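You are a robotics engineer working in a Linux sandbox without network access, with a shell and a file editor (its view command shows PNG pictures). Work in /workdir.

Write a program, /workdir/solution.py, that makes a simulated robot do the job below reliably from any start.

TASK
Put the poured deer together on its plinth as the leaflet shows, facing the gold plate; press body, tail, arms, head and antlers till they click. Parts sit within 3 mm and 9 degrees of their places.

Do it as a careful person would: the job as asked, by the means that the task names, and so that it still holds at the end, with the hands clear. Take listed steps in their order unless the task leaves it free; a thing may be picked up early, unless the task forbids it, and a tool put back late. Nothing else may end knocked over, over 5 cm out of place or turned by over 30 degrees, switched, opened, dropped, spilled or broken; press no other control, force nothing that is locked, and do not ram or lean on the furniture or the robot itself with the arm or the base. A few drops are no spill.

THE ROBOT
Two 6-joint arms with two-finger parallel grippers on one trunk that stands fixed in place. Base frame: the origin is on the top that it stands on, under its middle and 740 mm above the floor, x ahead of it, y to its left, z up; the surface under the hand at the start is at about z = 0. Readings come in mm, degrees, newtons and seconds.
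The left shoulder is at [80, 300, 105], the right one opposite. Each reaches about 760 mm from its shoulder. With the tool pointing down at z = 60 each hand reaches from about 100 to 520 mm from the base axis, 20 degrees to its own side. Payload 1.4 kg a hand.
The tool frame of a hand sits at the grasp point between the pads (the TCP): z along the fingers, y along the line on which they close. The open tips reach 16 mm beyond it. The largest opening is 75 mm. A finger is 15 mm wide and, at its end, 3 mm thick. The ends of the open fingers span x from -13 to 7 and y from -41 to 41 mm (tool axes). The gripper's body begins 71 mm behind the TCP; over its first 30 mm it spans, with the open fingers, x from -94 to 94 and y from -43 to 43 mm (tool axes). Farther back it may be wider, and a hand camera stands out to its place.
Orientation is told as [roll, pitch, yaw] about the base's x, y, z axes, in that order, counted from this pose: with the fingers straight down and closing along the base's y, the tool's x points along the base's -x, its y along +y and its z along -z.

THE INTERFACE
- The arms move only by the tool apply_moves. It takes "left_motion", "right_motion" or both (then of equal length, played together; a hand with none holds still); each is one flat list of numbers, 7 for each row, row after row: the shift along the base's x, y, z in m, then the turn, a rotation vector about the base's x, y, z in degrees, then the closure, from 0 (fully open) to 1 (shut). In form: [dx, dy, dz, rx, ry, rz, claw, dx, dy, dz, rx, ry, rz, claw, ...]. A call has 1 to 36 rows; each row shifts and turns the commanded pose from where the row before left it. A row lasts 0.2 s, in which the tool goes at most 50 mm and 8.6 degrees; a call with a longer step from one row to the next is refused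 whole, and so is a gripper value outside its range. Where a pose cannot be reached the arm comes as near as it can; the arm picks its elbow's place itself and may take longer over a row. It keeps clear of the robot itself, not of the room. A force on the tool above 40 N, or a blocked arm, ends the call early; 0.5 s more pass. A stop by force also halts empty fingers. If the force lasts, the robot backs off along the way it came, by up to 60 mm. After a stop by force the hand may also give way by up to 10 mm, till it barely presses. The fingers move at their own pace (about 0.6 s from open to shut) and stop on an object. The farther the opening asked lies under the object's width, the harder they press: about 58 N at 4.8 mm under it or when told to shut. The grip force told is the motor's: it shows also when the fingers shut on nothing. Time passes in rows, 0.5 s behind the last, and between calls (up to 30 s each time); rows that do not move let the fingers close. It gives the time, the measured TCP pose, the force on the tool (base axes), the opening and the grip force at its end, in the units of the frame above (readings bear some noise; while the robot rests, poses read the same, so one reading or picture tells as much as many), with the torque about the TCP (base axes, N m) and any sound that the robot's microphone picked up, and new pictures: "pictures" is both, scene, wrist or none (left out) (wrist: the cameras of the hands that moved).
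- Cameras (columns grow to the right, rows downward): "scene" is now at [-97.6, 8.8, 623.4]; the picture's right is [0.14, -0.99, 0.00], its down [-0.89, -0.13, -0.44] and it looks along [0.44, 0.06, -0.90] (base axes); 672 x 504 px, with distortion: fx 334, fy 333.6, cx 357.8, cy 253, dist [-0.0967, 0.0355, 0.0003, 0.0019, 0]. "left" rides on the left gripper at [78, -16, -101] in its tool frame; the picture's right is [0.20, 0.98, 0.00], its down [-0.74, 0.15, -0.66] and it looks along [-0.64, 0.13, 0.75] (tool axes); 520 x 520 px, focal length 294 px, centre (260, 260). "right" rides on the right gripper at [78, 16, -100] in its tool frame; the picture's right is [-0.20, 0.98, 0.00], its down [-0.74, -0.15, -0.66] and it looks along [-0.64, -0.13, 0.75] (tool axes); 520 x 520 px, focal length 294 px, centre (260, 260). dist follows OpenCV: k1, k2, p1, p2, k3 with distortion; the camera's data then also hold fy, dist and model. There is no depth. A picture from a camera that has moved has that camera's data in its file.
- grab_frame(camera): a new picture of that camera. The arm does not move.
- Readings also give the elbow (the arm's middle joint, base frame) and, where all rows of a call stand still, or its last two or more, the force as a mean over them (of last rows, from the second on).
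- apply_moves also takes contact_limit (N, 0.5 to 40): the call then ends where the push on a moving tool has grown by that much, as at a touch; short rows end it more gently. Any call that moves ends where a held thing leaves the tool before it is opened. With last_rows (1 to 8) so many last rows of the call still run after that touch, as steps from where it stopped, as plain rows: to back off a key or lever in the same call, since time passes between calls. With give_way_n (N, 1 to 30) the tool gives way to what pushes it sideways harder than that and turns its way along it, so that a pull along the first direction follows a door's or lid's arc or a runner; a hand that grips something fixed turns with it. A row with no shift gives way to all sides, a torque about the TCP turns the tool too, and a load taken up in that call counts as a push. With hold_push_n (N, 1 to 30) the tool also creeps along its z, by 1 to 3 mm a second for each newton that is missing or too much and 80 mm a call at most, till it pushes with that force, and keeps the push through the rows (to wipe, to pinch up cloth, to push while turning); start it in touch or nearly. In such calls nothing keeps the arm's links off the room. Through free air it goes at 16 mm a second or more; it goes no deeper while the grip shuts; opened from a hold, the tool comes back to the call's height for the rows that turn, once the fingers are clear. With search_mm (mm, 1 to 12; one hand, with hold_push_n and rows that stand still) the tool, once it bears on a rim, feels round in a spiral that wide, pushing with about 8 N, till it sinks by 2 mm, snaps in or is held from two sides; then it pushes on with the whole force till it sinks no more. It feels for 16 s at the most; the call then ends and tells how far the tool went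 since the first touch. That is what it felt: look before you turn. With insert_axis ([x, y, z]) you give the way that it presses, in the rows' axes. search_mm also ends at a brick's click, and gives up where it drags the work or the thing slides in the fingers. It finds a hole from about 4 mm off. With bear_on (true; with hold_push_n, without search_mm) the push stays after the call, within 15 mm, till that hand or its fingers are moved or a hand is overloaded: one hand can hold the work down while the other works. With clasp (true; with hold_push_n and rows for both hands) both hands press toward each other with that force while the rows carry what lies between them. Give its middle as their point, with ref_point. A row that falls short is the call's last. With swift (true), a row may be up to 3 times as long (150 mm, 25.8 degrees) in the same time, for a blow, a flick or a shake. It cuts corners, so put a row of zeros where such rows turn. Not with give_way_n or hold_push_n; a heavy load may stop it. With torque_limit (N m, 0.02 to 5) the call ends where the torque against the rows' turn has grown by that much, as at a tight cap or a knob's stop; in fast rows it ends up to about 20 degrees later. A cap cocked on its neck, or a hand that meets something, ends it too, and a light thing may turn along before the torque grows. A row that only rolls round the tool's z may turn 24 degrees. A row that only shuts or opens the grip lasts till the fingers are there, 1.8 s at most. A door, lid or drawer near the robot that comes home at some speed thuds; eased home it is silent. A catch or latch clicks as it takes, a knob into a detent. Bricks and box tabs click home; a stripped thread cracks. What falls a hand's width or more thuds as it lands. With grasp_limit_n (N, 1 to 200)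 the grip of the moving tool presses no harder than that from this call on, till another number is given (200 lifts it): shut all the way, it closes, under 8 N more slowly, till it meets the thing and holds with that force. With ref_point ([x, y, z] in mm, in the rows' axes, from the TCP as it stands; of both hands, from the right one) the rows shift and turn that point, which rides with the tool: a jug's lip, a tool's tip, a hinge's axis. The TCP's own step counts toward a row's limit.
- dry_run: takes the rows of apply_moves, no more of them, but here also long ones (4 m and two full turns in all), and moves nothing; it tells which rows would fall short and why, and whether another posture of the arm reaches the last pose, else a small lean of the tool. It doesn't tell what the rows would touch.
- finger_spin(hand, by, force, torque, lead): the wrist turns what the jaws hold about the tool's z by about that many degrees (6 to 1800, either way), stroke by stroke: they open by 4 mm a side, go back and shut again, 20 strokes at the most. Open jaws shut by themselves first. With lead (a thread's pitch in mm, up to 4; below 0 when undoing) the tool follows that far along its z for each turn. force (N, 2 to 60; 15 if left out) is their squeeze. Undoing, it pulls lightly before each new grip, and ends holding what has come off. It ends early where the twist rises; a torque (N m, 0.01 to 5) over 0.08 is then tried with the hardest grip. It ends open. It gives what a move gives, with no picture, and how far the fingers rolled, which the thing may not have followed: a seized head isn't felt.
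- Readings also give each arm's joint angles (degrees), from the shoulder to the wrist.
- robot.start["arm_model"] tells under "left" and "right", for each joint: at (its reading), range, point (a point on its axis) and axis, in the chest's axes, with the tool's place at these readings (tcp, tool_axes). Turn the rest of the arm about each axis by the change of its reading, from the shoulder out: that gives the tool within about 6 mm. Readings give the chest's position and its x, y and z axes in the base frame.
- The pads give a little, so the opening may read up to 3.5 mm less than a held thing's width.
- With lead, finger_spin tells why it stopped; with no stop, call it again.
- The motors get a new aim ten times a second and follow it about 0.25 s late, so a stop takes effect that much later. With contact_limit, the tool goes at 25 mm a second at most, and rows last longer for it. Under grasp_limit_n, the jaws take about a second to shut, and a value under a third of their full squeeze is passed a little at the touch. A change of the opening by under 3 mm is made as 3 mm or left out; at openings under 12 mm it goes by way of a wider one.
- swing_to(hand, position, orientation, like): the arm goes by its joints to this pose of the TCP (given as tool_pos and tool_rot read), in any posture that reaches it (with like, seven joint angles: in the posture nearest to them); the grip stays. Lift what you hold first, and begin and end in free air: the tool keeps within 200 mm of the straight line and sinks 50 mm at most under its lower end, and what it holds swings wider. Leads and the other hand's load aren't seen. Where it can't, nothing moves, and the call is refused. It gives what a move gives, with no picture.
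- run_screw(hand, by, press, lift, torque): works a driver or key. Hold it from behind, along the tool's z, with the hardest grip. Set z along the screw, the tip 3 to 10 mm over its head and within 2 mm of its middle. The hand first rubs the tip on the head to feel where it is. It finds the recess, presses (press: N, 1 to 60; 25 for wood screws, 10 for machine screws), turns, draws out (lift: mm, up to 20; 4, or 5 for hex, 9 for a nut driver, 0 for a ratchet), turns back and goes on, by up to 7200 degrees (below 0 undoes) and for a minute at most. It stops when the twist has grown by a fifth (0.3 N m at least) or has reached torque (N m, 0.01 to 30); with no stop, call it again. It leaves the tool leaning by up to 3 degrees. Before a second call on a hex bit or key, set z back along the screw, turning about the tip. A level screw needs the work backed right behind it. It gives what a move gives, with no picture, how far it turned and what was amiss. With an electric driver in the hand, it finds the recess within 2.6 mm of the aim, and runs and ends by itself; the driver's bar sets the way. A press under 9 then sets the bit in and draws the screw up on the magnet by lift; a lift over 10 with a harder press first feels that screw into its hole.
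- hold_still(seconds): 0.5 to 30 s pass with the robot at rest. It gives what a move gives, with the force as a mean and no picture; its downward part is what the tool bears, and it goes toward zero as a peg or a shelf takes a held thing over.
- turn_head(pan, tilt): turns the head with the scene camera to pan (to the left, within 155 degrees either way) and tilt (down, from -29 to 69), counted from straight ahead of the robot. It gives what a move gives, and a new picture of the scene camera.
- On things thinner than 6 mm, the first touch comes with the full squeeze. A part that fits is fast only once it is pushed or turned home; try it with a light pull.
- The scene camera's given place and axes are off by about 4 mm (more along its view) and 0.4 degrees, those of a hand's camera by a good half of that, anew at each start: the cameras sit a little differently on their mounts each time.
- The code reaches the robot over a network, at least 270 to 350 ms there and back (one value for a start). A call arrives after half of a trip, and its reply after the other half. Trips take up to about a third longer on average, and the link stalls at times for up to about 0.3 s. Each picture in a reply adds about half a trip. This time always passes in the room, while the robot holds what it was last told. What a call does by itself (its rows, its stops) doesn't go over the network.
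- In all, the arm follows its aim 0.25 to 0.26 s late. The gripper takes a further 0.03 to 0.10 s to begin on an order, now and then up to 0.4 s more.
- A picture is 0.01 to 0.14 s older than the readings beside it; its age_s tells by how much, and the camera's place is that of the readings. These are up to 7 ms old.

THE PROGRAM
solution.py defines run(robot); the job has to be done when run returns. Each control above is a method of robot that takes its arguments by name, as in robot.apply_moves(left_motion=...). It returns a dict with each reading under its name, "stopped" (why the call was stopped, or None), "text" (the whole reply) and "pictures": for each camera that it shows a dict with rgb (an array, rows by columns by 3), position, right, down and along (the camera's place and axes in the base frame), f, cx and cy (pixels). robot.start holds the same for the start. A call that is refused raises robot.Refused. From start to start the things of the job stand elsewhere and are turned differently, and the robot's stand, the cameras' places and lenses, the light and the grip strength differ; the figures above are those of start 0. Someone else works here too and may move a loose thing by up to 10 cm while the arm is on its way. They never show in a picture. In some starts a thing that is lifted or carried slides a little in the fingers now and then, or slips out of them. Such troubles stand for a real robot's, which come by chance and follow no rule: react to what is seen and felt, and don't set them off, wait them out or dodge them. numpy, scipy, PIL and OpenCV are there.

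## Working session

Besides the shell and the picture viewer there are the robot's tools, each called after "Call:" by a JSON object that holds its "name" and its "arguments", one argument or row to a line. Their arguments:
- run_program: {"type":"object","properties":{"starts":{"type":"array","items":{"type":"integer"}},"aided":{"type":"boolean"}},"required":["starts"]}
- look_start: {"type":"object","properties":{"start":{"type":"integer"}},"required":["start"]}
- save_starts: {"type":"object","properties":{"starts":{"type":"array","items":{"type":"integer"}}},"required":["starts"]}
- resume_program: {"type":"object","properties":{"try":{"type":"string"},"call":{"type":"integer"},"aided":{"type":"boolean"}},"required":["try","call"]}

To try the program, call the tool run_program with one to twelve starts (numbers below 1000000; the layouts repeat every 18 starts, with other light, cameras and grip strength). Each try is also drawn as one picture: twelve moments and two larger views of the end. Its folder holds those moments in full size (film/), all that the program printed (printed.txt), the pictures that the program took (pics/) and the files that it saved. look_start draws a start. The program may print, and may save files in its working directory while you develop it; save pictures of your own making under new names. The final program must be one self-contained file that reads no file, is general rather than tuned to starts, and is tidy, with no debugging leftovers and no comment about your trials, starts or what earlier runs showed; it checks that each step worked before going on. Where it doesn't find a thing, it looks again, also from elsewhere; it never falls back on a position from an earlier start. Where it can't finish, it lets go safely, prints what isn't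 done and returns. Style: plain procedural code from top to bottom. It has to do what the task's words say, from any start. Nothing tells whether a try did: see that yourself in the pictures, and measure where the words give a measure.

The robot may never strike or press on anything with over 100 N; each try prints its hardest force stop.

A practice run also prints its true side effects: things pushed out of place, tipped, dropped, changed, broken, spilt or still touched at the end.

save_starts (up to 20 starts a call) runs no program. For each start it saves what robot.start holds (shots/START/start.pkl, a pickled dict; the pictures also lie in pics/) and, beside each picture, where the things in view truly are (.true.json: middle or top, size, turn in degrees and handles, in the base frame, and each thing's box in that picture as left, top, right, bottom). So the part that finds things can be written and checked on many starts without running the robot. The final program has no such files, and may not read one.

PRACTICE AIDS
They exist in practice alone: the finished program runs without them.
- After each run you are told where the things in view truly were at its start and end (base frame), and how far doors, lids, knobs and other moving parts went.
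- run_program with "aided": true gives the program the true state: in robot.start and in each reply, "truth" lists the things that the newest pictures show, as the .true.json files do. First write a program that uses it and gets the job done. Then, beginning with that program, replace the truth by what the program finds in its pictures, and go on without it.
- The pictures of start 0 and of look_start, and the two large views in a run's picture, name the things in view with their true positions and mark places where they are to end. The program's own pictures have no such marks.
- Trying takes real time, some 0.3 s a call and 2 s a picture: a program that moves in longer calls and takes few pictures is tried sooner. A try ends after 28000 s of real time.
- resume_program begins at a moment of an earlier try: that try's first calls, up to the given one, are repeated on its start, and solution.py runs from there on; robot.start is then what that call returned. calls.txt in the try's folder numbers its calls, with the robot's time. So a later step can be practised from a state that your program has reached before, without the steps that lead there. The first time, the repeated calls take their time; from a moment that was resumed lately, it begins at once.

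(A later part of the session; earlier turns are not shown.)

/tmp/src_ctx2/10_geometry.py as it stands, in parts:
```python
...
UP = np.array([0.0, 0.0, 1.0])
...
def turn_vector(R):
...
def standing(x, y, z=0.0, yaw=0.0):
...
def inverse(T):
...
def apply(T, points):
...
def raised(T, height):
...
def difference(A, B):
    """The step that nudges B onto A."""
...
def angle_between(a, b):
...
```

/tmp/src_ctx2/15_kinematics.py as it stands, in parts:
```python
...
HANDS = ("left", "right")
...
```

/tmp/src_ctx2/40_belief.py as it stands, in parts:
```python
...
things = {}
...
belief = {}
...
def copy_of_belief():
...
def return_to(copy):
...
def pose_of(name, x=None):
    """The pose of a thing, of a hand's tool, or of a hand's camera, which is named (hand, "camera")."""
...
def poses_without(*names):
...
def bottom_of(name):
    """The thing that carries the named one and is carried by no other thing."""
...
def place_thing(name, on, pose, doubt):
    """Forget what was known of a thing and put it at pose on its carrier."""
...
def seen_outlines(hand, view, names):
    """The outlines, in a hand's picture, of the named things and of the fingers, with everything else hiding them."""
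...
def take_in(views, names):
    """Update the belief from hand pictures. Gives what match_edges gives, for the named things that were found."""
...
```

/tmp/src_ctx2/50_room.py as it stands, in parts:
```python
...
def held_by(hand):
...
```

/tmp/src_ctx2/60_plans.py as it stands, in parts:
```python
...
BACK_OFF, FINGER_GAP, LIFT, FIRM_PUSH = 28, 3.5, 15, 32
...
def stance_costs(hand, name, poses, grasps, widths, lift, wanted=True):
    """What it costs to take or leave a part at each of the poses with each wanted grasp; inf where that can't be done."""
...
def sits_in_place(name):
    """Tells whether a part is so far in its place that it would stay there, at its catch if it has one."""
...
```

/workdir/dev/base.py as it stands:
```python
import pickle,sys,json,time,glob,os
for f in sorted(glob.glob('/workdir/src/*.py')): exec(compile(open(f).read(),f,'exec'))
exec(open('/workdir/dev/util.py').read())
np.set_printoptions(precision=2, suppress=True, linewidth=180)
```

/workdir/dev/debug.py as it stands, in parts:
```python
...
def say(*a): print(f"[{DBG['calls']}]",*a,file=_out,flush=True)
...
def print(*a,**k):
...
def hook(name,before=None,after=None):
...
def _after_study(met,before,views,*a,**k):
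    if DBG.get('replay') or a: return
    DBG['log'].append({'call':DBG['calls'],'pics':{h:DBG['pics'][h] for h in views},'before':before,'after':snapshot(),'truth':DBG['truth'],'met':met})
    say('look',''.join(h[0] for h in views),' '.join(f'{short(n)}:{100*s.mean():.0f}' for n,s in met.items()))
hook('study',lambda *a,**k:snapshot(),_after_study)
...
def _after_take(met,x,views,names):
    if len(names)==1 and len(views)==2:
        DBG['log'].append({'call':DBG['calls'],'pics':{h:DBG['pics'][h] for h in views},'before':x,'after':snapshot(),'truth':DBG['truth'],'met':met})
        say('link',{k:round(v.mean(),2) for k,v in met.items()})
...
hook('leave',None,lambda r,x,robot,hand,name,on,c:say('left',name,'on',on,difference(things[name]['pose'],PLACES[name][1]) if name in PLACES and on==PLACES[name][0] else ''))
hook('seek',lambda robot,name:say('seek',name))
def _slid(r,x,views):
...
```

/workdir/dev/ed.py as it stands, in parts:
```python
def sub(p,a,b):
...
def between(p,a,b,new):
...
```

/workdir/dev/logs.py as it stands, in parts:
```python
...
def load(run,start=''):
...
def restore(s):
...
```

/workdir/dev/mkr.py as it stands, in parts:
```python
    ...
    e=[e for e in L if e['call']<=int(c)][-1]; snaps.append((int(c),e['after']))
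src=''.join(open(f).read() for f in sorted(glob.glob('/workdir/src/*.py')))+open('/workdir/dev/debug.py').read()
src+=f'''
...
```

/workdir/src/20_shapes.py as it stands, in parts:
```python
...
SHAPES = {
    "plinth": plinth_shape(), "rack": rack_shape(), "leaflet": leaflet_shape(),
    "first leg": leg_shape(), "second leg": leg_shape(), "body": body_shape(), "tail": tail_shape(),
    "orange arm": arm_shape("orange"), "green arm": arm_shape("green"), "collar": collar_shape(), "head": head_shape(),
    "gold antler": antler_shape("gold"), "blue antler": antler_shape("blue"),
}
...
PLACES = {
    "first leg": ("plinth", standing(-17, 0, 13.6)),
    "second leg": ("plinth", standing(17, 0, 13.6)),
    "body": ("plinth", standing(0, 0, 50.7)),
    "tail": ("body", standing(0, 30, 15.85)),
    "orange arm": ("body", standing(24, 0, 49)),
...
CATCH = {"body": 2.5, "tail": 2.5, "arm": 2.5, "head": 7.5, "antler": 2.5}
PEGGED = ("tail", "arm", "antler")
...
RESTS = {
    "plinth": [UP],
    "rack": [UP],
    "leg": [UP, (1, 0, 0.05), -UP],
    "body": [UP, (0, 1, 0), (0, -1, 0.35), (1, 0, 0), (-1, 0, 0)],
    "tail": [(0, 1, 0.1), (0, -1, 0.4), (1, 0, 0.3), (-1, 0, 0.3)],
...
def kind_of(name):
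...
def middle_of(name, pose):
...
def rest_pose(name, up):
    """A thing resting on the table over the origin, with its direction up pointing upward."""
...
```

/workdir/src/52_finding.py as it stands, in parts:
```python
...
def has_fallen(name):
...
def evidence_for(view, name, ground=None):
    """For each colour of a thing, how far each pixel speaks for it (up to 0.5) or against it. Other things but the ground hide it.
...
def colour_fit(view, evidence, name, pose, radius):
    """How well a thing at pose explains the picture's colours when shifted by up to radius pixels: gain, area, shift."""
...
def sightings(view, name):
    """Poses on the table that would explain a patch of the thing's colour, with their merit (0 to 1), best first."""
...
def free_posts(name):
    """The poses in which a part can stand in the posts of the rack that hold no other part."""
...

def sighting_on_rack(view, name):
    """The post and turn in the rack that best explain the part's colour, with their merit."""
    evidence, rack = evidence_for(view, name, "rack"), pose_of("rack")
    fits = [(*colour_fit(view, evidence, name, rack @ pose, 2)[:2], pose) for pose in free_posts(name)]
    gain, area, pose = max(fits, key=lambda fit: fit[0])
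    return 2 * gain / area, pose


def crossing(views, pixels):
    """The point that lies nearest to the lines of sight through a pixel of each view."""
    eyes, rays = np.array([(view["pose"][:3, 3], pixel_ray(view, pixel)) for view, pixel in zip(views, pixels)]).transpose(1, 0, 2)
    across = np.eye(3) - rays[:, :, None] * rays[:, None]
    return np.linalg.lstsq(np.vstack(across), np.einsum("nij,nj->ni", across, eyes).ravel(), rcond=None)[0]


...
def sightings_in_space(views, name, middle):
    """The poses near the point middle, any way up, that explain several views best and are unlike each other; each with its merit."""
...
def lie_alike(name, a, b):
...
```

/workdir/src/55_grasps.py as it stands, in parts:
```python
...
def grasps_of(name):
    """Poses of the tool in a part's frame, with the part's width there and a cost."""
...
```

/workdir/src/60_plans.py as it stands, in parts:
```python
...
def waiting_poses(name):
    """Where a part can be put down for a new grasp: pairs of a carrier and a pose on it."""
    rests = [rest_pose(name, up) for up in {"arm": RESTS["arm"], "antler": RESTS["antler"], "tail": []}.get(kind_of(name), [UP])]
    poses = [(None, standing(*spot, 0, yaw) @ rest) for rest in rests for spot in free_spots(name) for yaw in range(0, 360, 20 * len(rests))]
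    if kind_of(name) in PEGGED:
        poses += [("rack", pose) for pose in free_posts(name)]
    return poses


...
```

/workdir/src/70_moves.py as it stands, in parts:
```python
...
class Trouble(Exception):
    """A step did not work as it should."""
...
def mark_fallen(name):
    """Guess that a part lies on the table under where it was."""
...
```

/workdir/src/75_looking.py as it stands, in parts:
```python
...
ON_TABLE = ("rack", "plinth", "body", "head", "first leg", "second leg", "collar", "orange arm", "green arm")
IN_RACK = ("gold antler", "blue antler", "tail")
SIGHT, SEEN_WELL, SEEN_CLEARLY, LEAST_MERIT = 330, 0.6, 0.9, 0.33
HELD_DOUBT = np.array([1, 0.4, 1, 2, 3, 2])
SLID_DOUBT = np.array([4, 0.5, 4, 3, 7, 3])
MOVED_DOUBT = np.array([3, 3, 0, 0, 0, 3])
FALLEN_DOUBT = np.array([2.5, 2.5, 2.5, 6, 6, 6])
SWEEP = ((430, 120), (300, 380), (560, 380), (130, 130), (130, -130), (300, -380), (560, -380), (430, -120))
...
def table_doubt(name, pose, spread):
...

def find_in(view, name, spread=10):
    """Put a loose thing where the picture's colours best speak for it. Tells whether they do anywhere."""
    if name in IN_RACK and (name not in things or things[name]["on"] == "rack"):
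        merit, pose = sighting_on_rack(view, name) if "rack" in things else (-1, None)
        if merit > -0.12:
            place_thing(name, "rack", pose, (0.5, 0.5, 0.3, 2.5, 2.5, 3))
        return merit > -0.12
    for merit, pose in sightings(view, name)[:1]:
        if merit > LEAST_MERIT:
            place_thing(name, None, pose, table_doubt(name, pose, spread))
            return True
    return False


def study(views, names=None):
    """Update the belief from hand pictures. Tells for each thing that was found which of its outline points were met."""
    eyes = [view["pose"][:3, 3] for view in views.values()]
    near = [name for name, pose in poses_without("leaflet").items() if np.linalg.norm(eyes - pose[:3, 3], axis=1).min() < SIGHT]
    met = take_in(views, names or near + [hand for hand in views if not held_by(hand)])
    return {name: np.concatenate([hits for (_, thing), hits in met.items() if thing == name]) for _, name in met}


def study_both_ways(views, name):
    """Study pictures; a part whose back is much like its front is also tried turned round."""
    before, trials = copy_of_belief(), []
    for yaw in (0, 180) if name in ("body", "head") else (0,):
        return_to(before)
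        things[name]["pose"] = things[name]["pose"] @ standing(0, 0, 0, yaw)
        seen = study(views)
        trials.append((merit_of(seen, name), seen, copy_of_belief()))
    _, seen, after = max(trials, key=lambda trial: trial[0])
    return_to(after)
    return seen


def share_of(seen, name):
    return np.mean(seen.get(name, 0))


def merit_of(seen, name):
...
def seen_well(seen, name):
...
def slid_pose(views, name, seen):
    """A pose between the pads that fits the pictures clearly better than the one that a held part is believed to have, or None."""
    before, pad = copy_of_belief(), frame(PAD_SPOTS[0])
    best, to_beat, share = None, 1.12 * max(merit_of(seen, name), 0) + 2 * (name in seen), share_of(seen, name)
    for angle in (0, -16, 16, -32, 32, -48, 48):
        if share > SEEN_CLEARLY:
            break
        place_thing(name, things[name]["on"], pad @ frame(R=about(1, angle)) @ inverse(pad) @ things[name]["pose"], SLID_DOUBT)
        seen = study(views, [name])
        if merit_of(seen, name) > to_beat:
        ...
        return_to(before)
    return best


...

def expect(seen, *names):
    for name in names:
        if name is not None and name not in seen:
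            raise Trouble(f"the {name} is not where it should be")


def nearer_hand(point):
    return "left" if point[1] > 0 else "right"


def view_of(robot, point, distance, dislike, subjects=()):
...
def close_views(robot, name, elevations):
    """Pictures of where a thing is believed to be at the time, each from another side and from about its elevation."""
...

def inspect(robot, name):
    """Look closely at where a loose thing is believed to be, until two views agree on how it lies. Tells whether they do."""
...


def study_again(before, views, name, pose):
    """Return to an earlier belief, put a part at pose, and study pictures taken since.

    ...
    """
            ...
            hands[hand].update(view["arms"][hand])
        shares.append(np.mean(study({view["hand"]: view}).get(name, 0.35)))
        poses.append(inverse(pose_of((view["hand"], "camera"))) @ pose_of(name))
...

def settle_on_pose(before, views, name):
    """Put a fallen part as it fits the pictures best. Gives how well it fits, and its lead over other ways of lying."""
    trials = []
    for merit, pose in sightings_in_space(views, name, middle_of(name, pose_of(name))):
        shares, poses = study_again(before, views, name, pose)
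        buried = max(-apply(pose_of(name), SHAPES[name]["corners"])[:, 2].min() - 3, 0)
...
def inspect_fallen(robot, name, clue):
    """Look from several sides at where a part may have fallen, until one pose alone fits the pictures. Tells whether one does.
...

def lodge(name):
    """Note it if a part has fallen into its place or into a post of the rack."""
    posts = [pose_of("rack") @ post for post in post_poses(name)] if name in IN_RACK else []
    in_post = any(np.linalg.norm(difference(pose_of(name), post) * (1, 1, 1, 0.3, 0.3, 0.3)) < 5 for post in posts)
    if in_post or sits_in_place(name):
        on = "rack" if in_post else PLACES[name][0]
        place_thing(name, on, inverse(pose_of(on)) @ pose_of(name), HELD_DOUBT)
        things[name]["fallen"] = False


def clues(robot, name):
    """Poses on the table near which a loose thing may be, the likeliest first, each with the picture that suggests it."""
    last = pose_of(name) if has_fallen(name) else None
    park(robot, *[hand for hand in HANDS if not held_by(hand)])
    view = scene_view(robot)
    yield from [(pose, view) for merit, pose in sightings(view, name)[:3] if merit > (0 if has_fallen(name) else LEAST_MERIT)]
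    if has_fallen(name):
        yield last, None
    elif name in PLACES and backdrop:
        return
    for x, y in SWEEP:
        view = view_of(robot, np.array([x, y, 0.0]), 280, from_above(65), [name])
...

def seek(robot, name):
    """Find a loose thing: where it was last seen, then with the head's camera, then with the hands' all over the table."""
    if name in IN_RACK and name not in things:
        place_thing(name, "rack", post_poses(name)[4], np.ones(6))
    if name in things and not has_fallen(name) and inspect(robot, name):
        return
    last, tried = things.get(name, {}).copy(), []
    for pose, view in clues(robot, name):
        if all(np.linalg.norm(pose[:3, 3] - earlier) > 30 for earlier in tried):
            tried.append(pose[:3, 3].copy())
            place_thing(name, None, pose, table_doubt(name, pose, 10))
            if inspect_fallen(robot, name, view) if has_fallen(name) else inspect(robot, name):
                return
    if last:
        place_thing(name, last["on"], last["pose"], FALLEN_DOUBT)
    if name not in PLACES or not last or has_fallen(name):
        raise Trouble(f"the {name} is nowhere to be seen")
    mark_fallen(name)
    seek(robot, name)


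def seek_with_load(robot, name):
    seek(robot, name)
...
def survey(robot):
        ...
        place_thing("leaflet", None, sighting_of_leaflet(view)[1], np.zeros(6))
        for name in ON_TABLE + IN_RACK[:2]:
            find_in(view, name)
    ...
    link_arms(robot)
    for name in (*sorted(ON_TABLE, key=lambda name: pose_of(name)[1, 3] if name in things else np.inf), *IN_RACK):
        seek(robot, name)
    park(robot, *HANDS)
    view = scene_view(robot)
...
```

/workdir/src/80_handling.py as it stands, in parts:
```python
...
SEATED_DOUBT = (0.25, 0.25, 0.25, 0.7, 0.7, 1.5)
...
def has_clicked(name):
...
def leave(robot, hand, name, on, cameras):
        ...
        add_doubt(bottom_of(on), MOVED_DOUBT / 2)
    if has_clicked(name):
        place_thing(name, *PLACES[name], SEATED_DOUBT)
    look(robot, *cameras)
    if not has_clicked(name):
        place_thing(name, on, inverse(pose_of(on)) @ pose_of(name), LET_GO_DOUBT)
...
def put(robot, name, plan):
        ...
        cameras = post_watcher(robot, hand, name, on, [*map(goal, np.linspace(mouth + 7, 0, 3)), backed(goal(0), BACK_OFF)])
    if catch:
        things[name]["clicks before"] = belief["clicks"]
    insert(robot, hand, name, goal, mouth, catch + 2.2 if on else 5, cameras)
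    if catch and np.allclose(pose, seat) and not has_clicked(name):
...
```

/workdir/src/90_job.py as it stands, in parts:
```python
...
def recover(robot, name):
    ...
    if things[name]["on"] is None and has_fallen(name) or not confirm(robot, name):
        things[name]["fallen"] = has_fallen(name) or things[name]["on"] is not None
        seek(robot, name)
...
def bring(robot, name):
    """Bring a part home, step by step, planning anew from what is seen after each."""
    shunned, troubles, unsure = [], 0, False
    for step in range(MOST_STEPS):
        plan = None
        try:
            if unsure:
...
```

View /workdir/view/a.png

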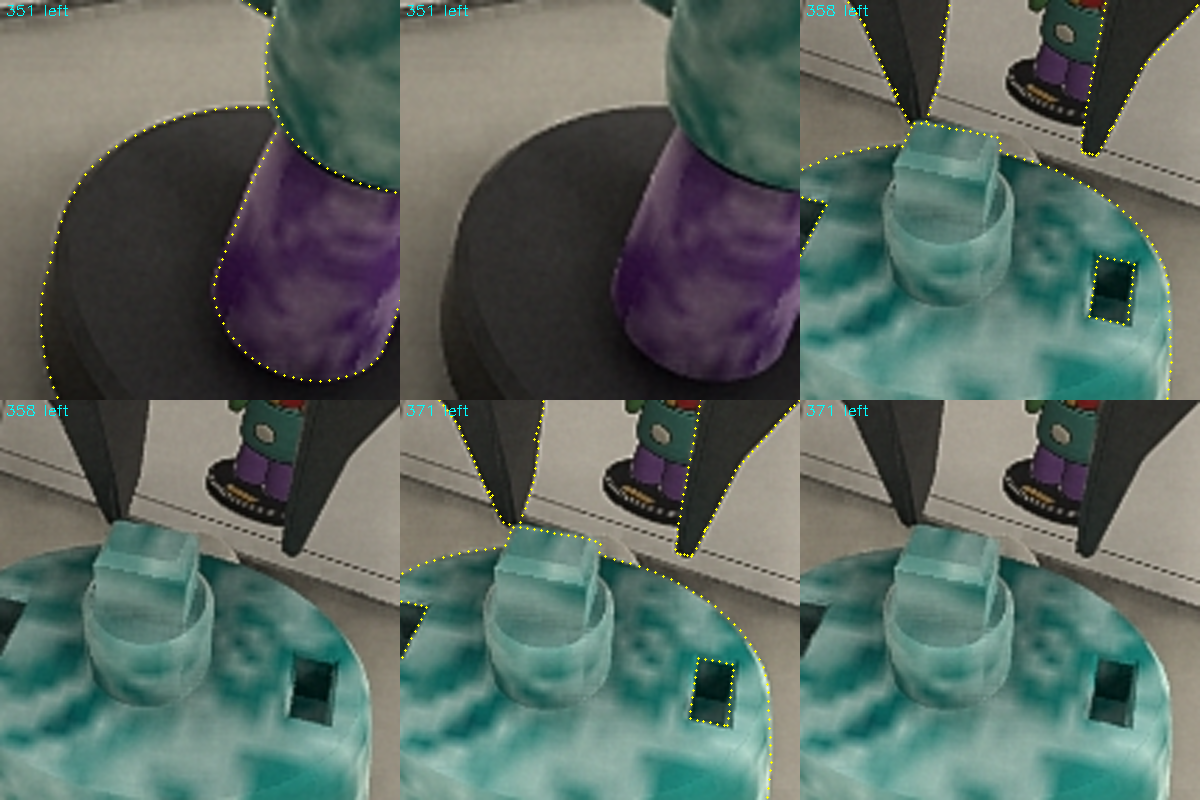

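```bash
cd /workdir && export OMP_NUM_THREADS=1 OPENBLAS_NUM_THREADS=1 && cat > /tmp/t.py <<'E'
exec(open('/workdir/dev/logs.py').read())
for s,c,mid,up in ((2,342,(217.7,-326.9,9.8),None),(9,327,(371.5,-140.5,7.3),None)):
    S=pickle.load(open(f'/workdir/runs/029_start{s}/scenes.pkl','rb')); snap=[x for x in S if x[0]>c][0][1]; restore(snap); name='tail'
    print(pose_of(name).round(2), apply(pose_of(name),SHAPES[name]['corners'])[:,2].min())
    grasps,widths,dislike=grasps_of(name); print(len(grasps))
    for hand in HANDS:
        c0=stance_costs(hand,name,[pose_of(name)],grasps,widths,LIFT)[0]+dislike
        T=pose_of(name)@grasps; lowest = T[..., 2, 3] + 15 * T[..., 2, 2] - np.abs(T[..., 2, 1]) * (widths / 2 + FINGER_GAP)
        down=T[:,2,2]<-0.5
        print(hand,np.isfinite(c0).sum(),np.sort(c0)[:5],'down',down.sum(),'lowest',np.sort(lowest[down])[-10:])
    pad=np.array([apply(g,(-1,0,12)) for g in grasps]); print(np.histogram(grasps[:,2,2],bins=8,range=(-1,1))[0])
E
python /tmp/t.py
```

```text
[[   0.25   -0.5     0.83  213.53]
 [  -0.69    0.51    0.51 -331.04]
 [  -0.68   -0.7    -0.21   13.17]
 [   0.      0.      0.      1.  ]] -0.21445842916337554
1352
left 0 [inf inf inf inf inf] down 266 lowest [5.15 5.28 5.32 5.49 5.58 5.83 6.06 6.49 6.76 7.26]
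right 9 [0.58 0.67 1.   1.85 3.04] down 266 lowest [5.15 5.28 5.32 5.49 5.58 5.83 6.06 6.49 6.76 7.26]
[296 224 128 126  12 212 108 246]
[[   0.94    0.25    0.23  368.84]
 [   0.22    0.05   -0.97 -134.58]
 [  -0.26    0.97   -0.01    3.7 ]
 [   0.      0.      0.      1.  ]] -0.8703724072643952
1352
left 0 [inf inf inf inf inf] down 274 lowest [4.42 4.45 4.61 4.64 4.87 5.14 5.19 5.82 5.88 6.6 ]
right 2 [15.43 15.69   inf   inf   inf] down 274 lowest [4.42 4.45 4.61 4.64 4.87 5.14 5.19 5.82 5.88 6.6 ]
[296 224 128 126  12 212 108 246]
```

```bash
cd /workdir && export OMP_NUM_THREADS=1 OPENBLAS_NUM_THREADS=1 && python - <<'E'
exec(open('dev/ed.py').read())
L='src/75_looking.py'
between(L,'def find_in(','def share_of','''def find_in(view, name, spread=10):
    """Put a thing on the table where the picture's colours best speak for it. Tells whether they do anywhere."""
    for merit, pose in sightings(view, name)[:1]:
        if merit > LEAST_MERIT:
            place_thing(name, None, pose, table_doubt(name, pose, spread))
            return True
    return False


def study(views, names=None):
    """Update the belief from hand pictures.

    Tells for each thing which of its outline points were met. A hidden thing has none, and a missing thing is left out.
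    """
    eyes = [view["pose"][:3, 3] for view in views.values()]
    near = [name for name, pose in poses_without("leaflet").items() if np.linalg.norm(eyes - pose[:3, 3], axis=1).min() < SIGHT]
    names = names or near + [hand for hand in views if not held_by(hand)]
    showing = {name for hand, view in views.items() for name, line in seen_outlines(hand, view, names).items() if len(line["pixel"]) > 22}
    met, seen = take_in(views, names), {name: np.zeros(0) for name in names if name not in showing}
    for (_, name), hits in met.items():
        seen[name] = np.r_[seen.get(name, []), hits]
    return seen


def study_both_ways(views, name):
    """Study pictures; a part whose back is much like its front is also tried turned round."""
    before, trials = copy_of_belief(), []
    for yaw in (0, 180) if name in ("body", "head") else (0,):
        return_to(before)
        things[name]["pose"] = things[name]["pose"] @ standing(0, 0, 0, yaw)
        seen = study(views)
        trials.append((merit_of(seen, name), seen, copy_of_belief()))
    _, seen, after = max(trials, key=lambda trial: trial[0])
    return_to(after)
    return seen


''')
sub(L,'    return np.mean(seen.get(name, 0))','    return np.mean(seen[name]) if len(seen.get(name, ())) else 0')
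sub(L,'''    for angle in (0, -16, 16, -32, 32, -48, 48):''','''    for angle in (0,) if name == "tail" else (0, -16, 16, -32, 32, -48, 48):''')
between(L,'def expect(','def nearer_hand','''def expect(seen, *names):
    """Make sure that things are seen, or are hidden while what carries them is not missing."""
    for name in filter(None, names):
        if name not in seen:
            raise Trouble(f"the {name} is not where it should be")
        if not len(seen[name]) and things[name]["on"] in things:
            expect(seen, things[name]["on"])


''')
between(L,'def inspect(','def study_again','''def inspect_on_table(robot, name):
    """Look closely at where a thing is believed to be, until two views agree on how it lies. Tells whether they do."""
    for count, view in enumerate(close_views(robot, name, (55,) * 4)):
        before = pose_of(name)
        if not find_in(view, name):
            if count > 0:
                break
        elif seen_well(study_both_ways({view["hand"]: view}, name), name) and lie_alike(name, before, pose_of(name)):
            return True
    return False


def inspect_in_rack(robot, name):
    """Look from several sides until one post, and one way round in it, clearly fits a part best. Tells whether one does."""
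    posts = free_posts(name)
    totals = np.zeros(len(posts))
    for count, view in enumerate(close_views(robot, name, (50, 45, 35, 55))):
        views = {view["hand"]: view}
        study(views, [thing for thing in things if thing != name and bottom_of(thing) == "rack"] + [view["hand"]])
        before = copy_of_belief()
        for number, post in enumerate(posts):
            place_thing(name, "rack", post, POST_DOUBT)
            totals[number] += max(share_of(study(views, [name]), name) - 0.5, 0)
            return_to(before)
        if totals.max() > 0:
            place_thing(name, "rack", posts[totals.argmax()], POST_DOUBT)
            study(views, [name])
        if count > 0 and totals.max() > 0.55 and totals.max() - np.sort(totals)[-2] > 0.3:
            return True
    return False


def inspect(robot, name):
    return inspect_in_rack(robot, name) if things[name]["on"] == "rack" else inspect_on_table(robot, name)


''')
sub(L,'''shares.append(np.mean(study({view["hand"]: view}).get(name, 0.35)))''','''shares.append(share_of(study({view["hand"]: view}), name) or 0.35)''')
sub(L,'SLID_DOUBT = ','POST_DOUBT = np.array([0.5, 0.5, 0.3, 3, 3, 3])\nSLID_DOUBT = ')
sub(L,'''    trials = []
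    for merit, pose in sightings_in_space(views, name, middle_of(name, pose_of(name))):
''','''    guesses, trials = sightings_in_space(views, name, middle_of(name, pose_of(name))), []
    middle = middle_of(name, guesses[0][1])
    guesses += [(1.12, pose_of(on) @ pose) for on, pose in sockets_for(name) if np.linalg.norm(middle_of(name, pose_of(on) @ pose) - middle) < 12]
    for merit, pose in guesses:
''')
sub(L,'def settle_on_pose','''def sockets_for(name):
    """Pairs of a carrier and a pose on it in which a part could stick: its own place, and the rack's free posts."""
    own = [(PLACES[name][0], raised(PLACES[name][1], CATCH.get(kind_of(name), 0)))] if name in PLACES else []
    return own + [("rack", post) for post in (free_posts(name) if kind_of(name) in PEGGED else ())]


def settle_on_pose''')
between(L,'def lodge','def clues','''def lodge(name):
    """Note it if a part has fallen into its place or into a post of the rack; else note how it lies."""
    pose = pose_of(name)
    for on, socket in sockets_for(name):
        if np.linalg.norm(difference(pose, pose_of(on) @ socket) * (1, 1, 1, 0.3, 0.3, 0.3)) < 6 if on == "rack" else sits_in_place(name):
            place_thing(name, on, inverse(pose_of(on)) @ pose, HELD_DOUBT)
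            things[name]["fallen"] = False
            return
    if apply(pose, SHAPES[name]["corners"])[:, 2].min() < 3:
        things[name]["lay"] = pose[2, :3]


''')
sub(L,'if merit > (0 if has_fallen(name) else LEAST_MERIT)]','if merit > (0 if has_fallen(name) else LEAST_MERIT / 3)]')
sub(L,'''    elif name in PLACES and backdrop:
        return
''','''    elif name in PLACES and backdrop or name in IN_RACK:
        return
''')
between(L,'def seek(','def seek_with_load','''def seek(robot, name):
    """Find a loose thing: where it was last seen, then with the head's camera, then with the hands' all over the table."""
    if name in things and not has_fallen(name) and inspect(robot, name):
        return
    last, tried = things.get(name, {}).copy(), []
    for pose, view in clues(robot, name):
        if all(np.linalg.norm(pose[:3, 3] - earlier) > 30 for earlier in tried):
            tried.append(pose[:3, 3].copy())
            place_thing(name, None, pose, table_doubt(name, pose, 10))
            if inspect_fallen(robot, name, view) if has_fallen(name) else inspect(robot, name):
                return
    place_thing(name, last.get("on"), last.get("pose", standing(*SWEEP[0])), FALLEN_DOUBT)
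    if name not in PLACES or has_fallen(name):
        raise Trouble(f"the {name} is nowhere to be seen")
    mark_fallen(name)
    seek(robot, name)


''')
sub(L,'for name in ON_TABLE + IN_RACK[:2]:','for name in ON_TABLE:')
sub(L,'''    for name in (*sorted(ON_TABLE, key=lambda name: pose_of(name)[1, 3] if name in things else np.inf), *IN_RACK):
        seek(robot, name)
''','''    for name in sorted(ON_TABLE, key=lambda name: pose_of(name)[1, 3] if name in things else np.inf):
        seek(robot, name)
    for name in IN_RACK:
        place_thing(name, "rack", likeliest_post(view, name), POST_DOUBT)
        seek(robot, name)
''')
between('src/52_finding.py','def sighting_on_rack','def crossing','''def likeliest_post(view, name):
    """The post and turn in the rack that best explain a part's colour."""
    evidence, rack = evidence_for(view, name, "rack"), pose_of("rack")
    return max(free_posts(name), key=lambda pose: colour_fit(view, evidence, name, rack @ pose, 4)[0])


''')
# plans
sub('src/60_plans.py','''    rests = [rest_pose(name, up) for up in {"arm": RESTS["arm"], "antler": RESTS["antler"], "tail": []}.get(kind_of(name), [UP])]
    poses = [(None, standing(*spot, 0, yaw) @ rest) for rest in rests for spot in free_spots(name) for yaw in range(0, 360, 20 * len(rests))]
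''','''    ups = {"arm": RESTS["arm"], "antler": RESTS["antler"], "tail": []}.get(kind_of(name), [UP])
    if "lay" in things[name] and all(angle_between(things[name]["lay"], up) > 20 for up in ups):
        ups = [*ups, things[name]["lay"]]
    poses = [(None, standing(*spot, 0, yaw) @ rest_pose(name, up))
             for up in ups for spot in free_spots(name) for yaw in range(0, 360, min(20 * len(ups), 40))]
''')
J='src/90_job.py'
sub('src/80_handling.py','''    if catch:
        things[name]["clicks before"] = belief["clicks"]
''','')
sub(J,'''    shunned, troubles, unsure = [], 0, False
''','''    shunned, troubles, unsure = [], 0, False
    if kind_of(name) in CATCH:
        things[name]["clicks before"] = belief["clicks"]
''')
sub(J,'''    if has_clicked(name):
        return
''','''    if has_clicked(name):
        place_thing(name, *PLACES[name], SEATED_DOUBT)
        return
''')
sub(J,'''has_fallen(name) or things[name]["on"] is not None''','''has_fallen(name) or things[name]["on"] is not None or "lay" in things[name]''')
sub('dev/debug.py',"for n,s in met.items()))","for n,s in met.items() if len(s)))")
sub('dev/debug.py',"    if len(names)==1 and len(views)==2:","    if len(names)==1 and len(views)==2 and 'link_arms' in [f.name for f in _tb.extract_stack()]:")
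sub('dev/debug.py',"hook('seek',","hook('inspect_in_rack',None,lambda r,x,robot,name:say('rack',name,r,things[name]['pose'][:3,3],turn_vector(things[name]['pose'])))\nhook('seek',")
E
grep -n "sighting_on_rack\|name in look\|in seen" src/*.py; grep -n "def test\|^def " dev/bench.py
```

```text
src/40_belief.py:214:            for name, line in seen_outlines(hand, view, [name for seer, name in pairs if seer == hand]).items():
src/40_belief.py:236:    sizes = {(hand, name): len(line["pixel"]) for hand, view in views.items() for name, line in seen_outlines(hand, view, names).items()}
src/75_looking.py:96:    showing = {name for hand, view in views.items() for name, line in seen_outlines(hand, view, names).items() if len(line["pixel"]) > 22}
src/75_looking.py:131:    best, to_beat, share = None, 1.12 * max(merit_of(seen, name), 0) + 2 * (name in seen), share_of(seen, name)
src/75_looking.py:167:        if name not in seen:
src/80_handling.py:227:        if not has_clicked(name) and not (name in look(robot, hand) and sits_in_place(name)):
src/90_job.py:52:        if name in look(robot, things[name]["on"]):
6:def case(k):
20:def ov(es,name,half=30,size=200):
```

```bash
cd /workdir && wc -l src/*.py && cat dev/mk.sh && ls runs | tail -20 && dev/mk.sh full && python -c "import ast;ast.parse(open('solution.py').read());print('ok')" && python -m pyflakes solution.py 2>&1 | head
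```

```text
   119 src/10_geometry.py
   106 src/15_kinematics.py
   170 src/20_shapes.py
   195 src/30_vision.py
   250 src/40_belief.py
   124 src/50_room.py
   293 src/52_finding.py
    74 src/55_grasps.py
   305 src/60_plans.py
   182 src/70_moves.py
   427 src/75_looking.py
   261 src/80_handling.py
   146 src/90_job.py
  2652 total
#!/bin/bash
cd /workdir; cat src/*.py dev/debug.py dev/$1.py > solution.py; python -m py_compile solution.py && wc -l solution.py
026_start1
026_start10
026_start4
026_start5
026_start7
027_start1
027_start2
027_start3
028_start12
028_start13
028_start16
028_start6
028_start8
028_start9
029_start13
029_start15
029_start17
029_start2
029_start6
029_start9
2752 solution.py
ok
python3.13: No module named pyflakes
```

```bash
cd /workdir && cat src/90_job.py
```

```text
# ---------------------------------------------------------------- the job

MOST_STEPS, MOST_TROUBLES = 45, 16


def is_home(name):
    if things[name]["on"] != PLACES[name][0]:
        return False
    aside, high, angle = misfit(name)
    return has_clicked(name) if kind_of(name) in CATCH else aside < 2 and high < 2 and angle < 5


def awaits_press(name):
    return things[name]["on"] == PLACES[name][0] and kind_of(name) in CATCH and sits_in_place(name)


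def free_hands(robot):
    """Take both hands out of whatever they are close to."""
    for hand in HANDS:
        drive(robot, hand, [REST] * 3)
    for hand in HANDS:
        name = held_by(hand)
        if name in PLACES and (has_clicked(name) or sits_in_place(name)):
            host, place = PLACES[name]
            place_thing(name, host, place if has_clicked(name) else inverse(pose_of(host)) @ pose_of(name), LET_GO_DOUBT)
            let_go(robot, hand, things[name]["width"])
        elif free_gaps(hand, joints_now(hand)[None], hands[hand]["width"])[0] < 4 and not name:
            back_away(robot, hand)
    for hand in filter(held_by, HANDS):
        q = joints_at(hand, np.array([raised(pose_of(hand), height) for height in range(0, 64, 4)]))
        clear = (free_gaps(hand, q, hands[hand]["width"]) > 6) | (room_at(hand, q) < 2)
        if not clear[0]:
            glide(robot, hand, raised(pose_of(hand), 4 * np.argmax(np.r_[clear, True])), 4)


def recover(robot, name):
    """After a step has gone wrong: free the hands, and make sure of where the part and its place are."""
    free_hands(robot)
    if has_clicked(name):
        place_thing(name, *PLACES[name], SEATED_DOUBT)
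        return
    park(robot, *HANDS)
    for hand in HANDS:
        if not held_by(hand):
            set_opening(robot, hand, OPENING)
    check_table(robot, name if has_fallen(name) else None)
    for thing in dict.fromkeys(("plinth", bottom_of(name))):
        if thing in ("plinth", "rack") and things[thing]["on"] is None and not confirm(robot, thing):
            seek_with_load(robot, thing)
    if things[name]["on"] in HANDS:
        add_doubt(name, HELD_DOUBT)
        if name in look(robot, things[name]["on"]):
            return
        lay_down(robot, things[name]["on"])
    fell_from = things[name].pop("fell_from", None)
    if fell_from is not None and name in PLACES and misfit(name, fell_from)[0] < 5:
        place_thing(name, PLACES[name][0], raised(PLACES[name][1], CATCH.get(kind_of(name), 0)), LET_GO_DOUBT)
    elif fell_from is not None:
        place_thing(name, None, fell_from, FALLEN_DOUBT)
    if things[name]["on"] is None and has_fallen(name) or not confirm(robot, name):
        things[name]["fallen"] = has_fallen(name) or things[name]["on"] is not None or "lay" in things[name]
        seek(robot, name)


def carry_on(robot, name, plan):
    """Do the first stretch of a plan."""
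    holder = things[name]["on"]
    if plan is None and holder in HANDS:
        lay_down(robot, holder)
        seek(robot, name)
    elif plan is None:
        raise Trouble(f"there is no way to take hold of the {name}")
    elif "to" not in plan:
        press_home(robot, name, plan)
    elif holder not in HANDS:
        pick(robot, name, plan)
    elif plan["to"] in HANDS:
        hand_over(robot, name, plan)
    else:
        put(robot, name, plan)


def bring(robot, name):
    """Bring a part home, step by step, planning anew from what is seen after each."""
    shunned, troubles, unsure = [], 0, False
    if kind_of(name) in CATCH:
        things[name]["clicks before"] = belief["clicks"]
    for step in range(MOST_STEPS):
        plan = None
        try:
            if unsure:
                recover(robot, name)
            elif step == 0:
                check_table(robot)
            unsure = False
            if is_home(name):
                place_thing(name, PLACES[name][0], PLACES[name][1] if kind_of(name) != "collar" else things[name]["pose"], SEATED_DOUBT)
                return
            plan = plan_press(name, shunned) if awaits_press(name) else plan_carry(name, shunned)
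            carry_on(robot, name, plan)
        except Trouble as trouble:
            print(f"{name}: {trouble}")
            shunned, troubles, unsure = shunned + [plan] * (plan is not None), troubles + (1 if plan else 3), True
            if troubles >= MOST_TROUBLES:
                break
    raise Trouble(f"the {name} could not be brought home")


def shift_plinth(robot):
    """Move the plinth a little where the arms could hardly build on it as it stands."""
    plan = plan_plinth()
    if plan is None:
        return
    try:
        pick(robot, "plinth", plan)
        put(robot, "plinth", plan)
    except Trouble as trouble:
        print(f"plinth: {trouble}")
        recover(robot, "plinth")
        if things["plinth"]["on"] in HANDS:
            put(robot, "plinth", plan)


def withdraw(robot):
    """Put down what the hands still hold and take them out of the way."""
    try:
        free_hands(robot)
        for hand in filter(held_by, HANDS):
            lay_down(robot, hand)
        park(robot, *HANDS)
    except Trouble as trouble:
        print(f"The hands could not be cleared: {trouble}.")


def run(robot):
    left = list(PLACES)
    try:
        survey(robot)
        shift_plinth(robot)
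        while left:
            bring(robot, left[0])
            left.pop(0)
    except Trouble as trouble:
        print(f"Stopping: {trouble}.")
    withdraw(robot)
    print(f"Not done: {', '.join(left)}." if left else "The deer is put together.")
```

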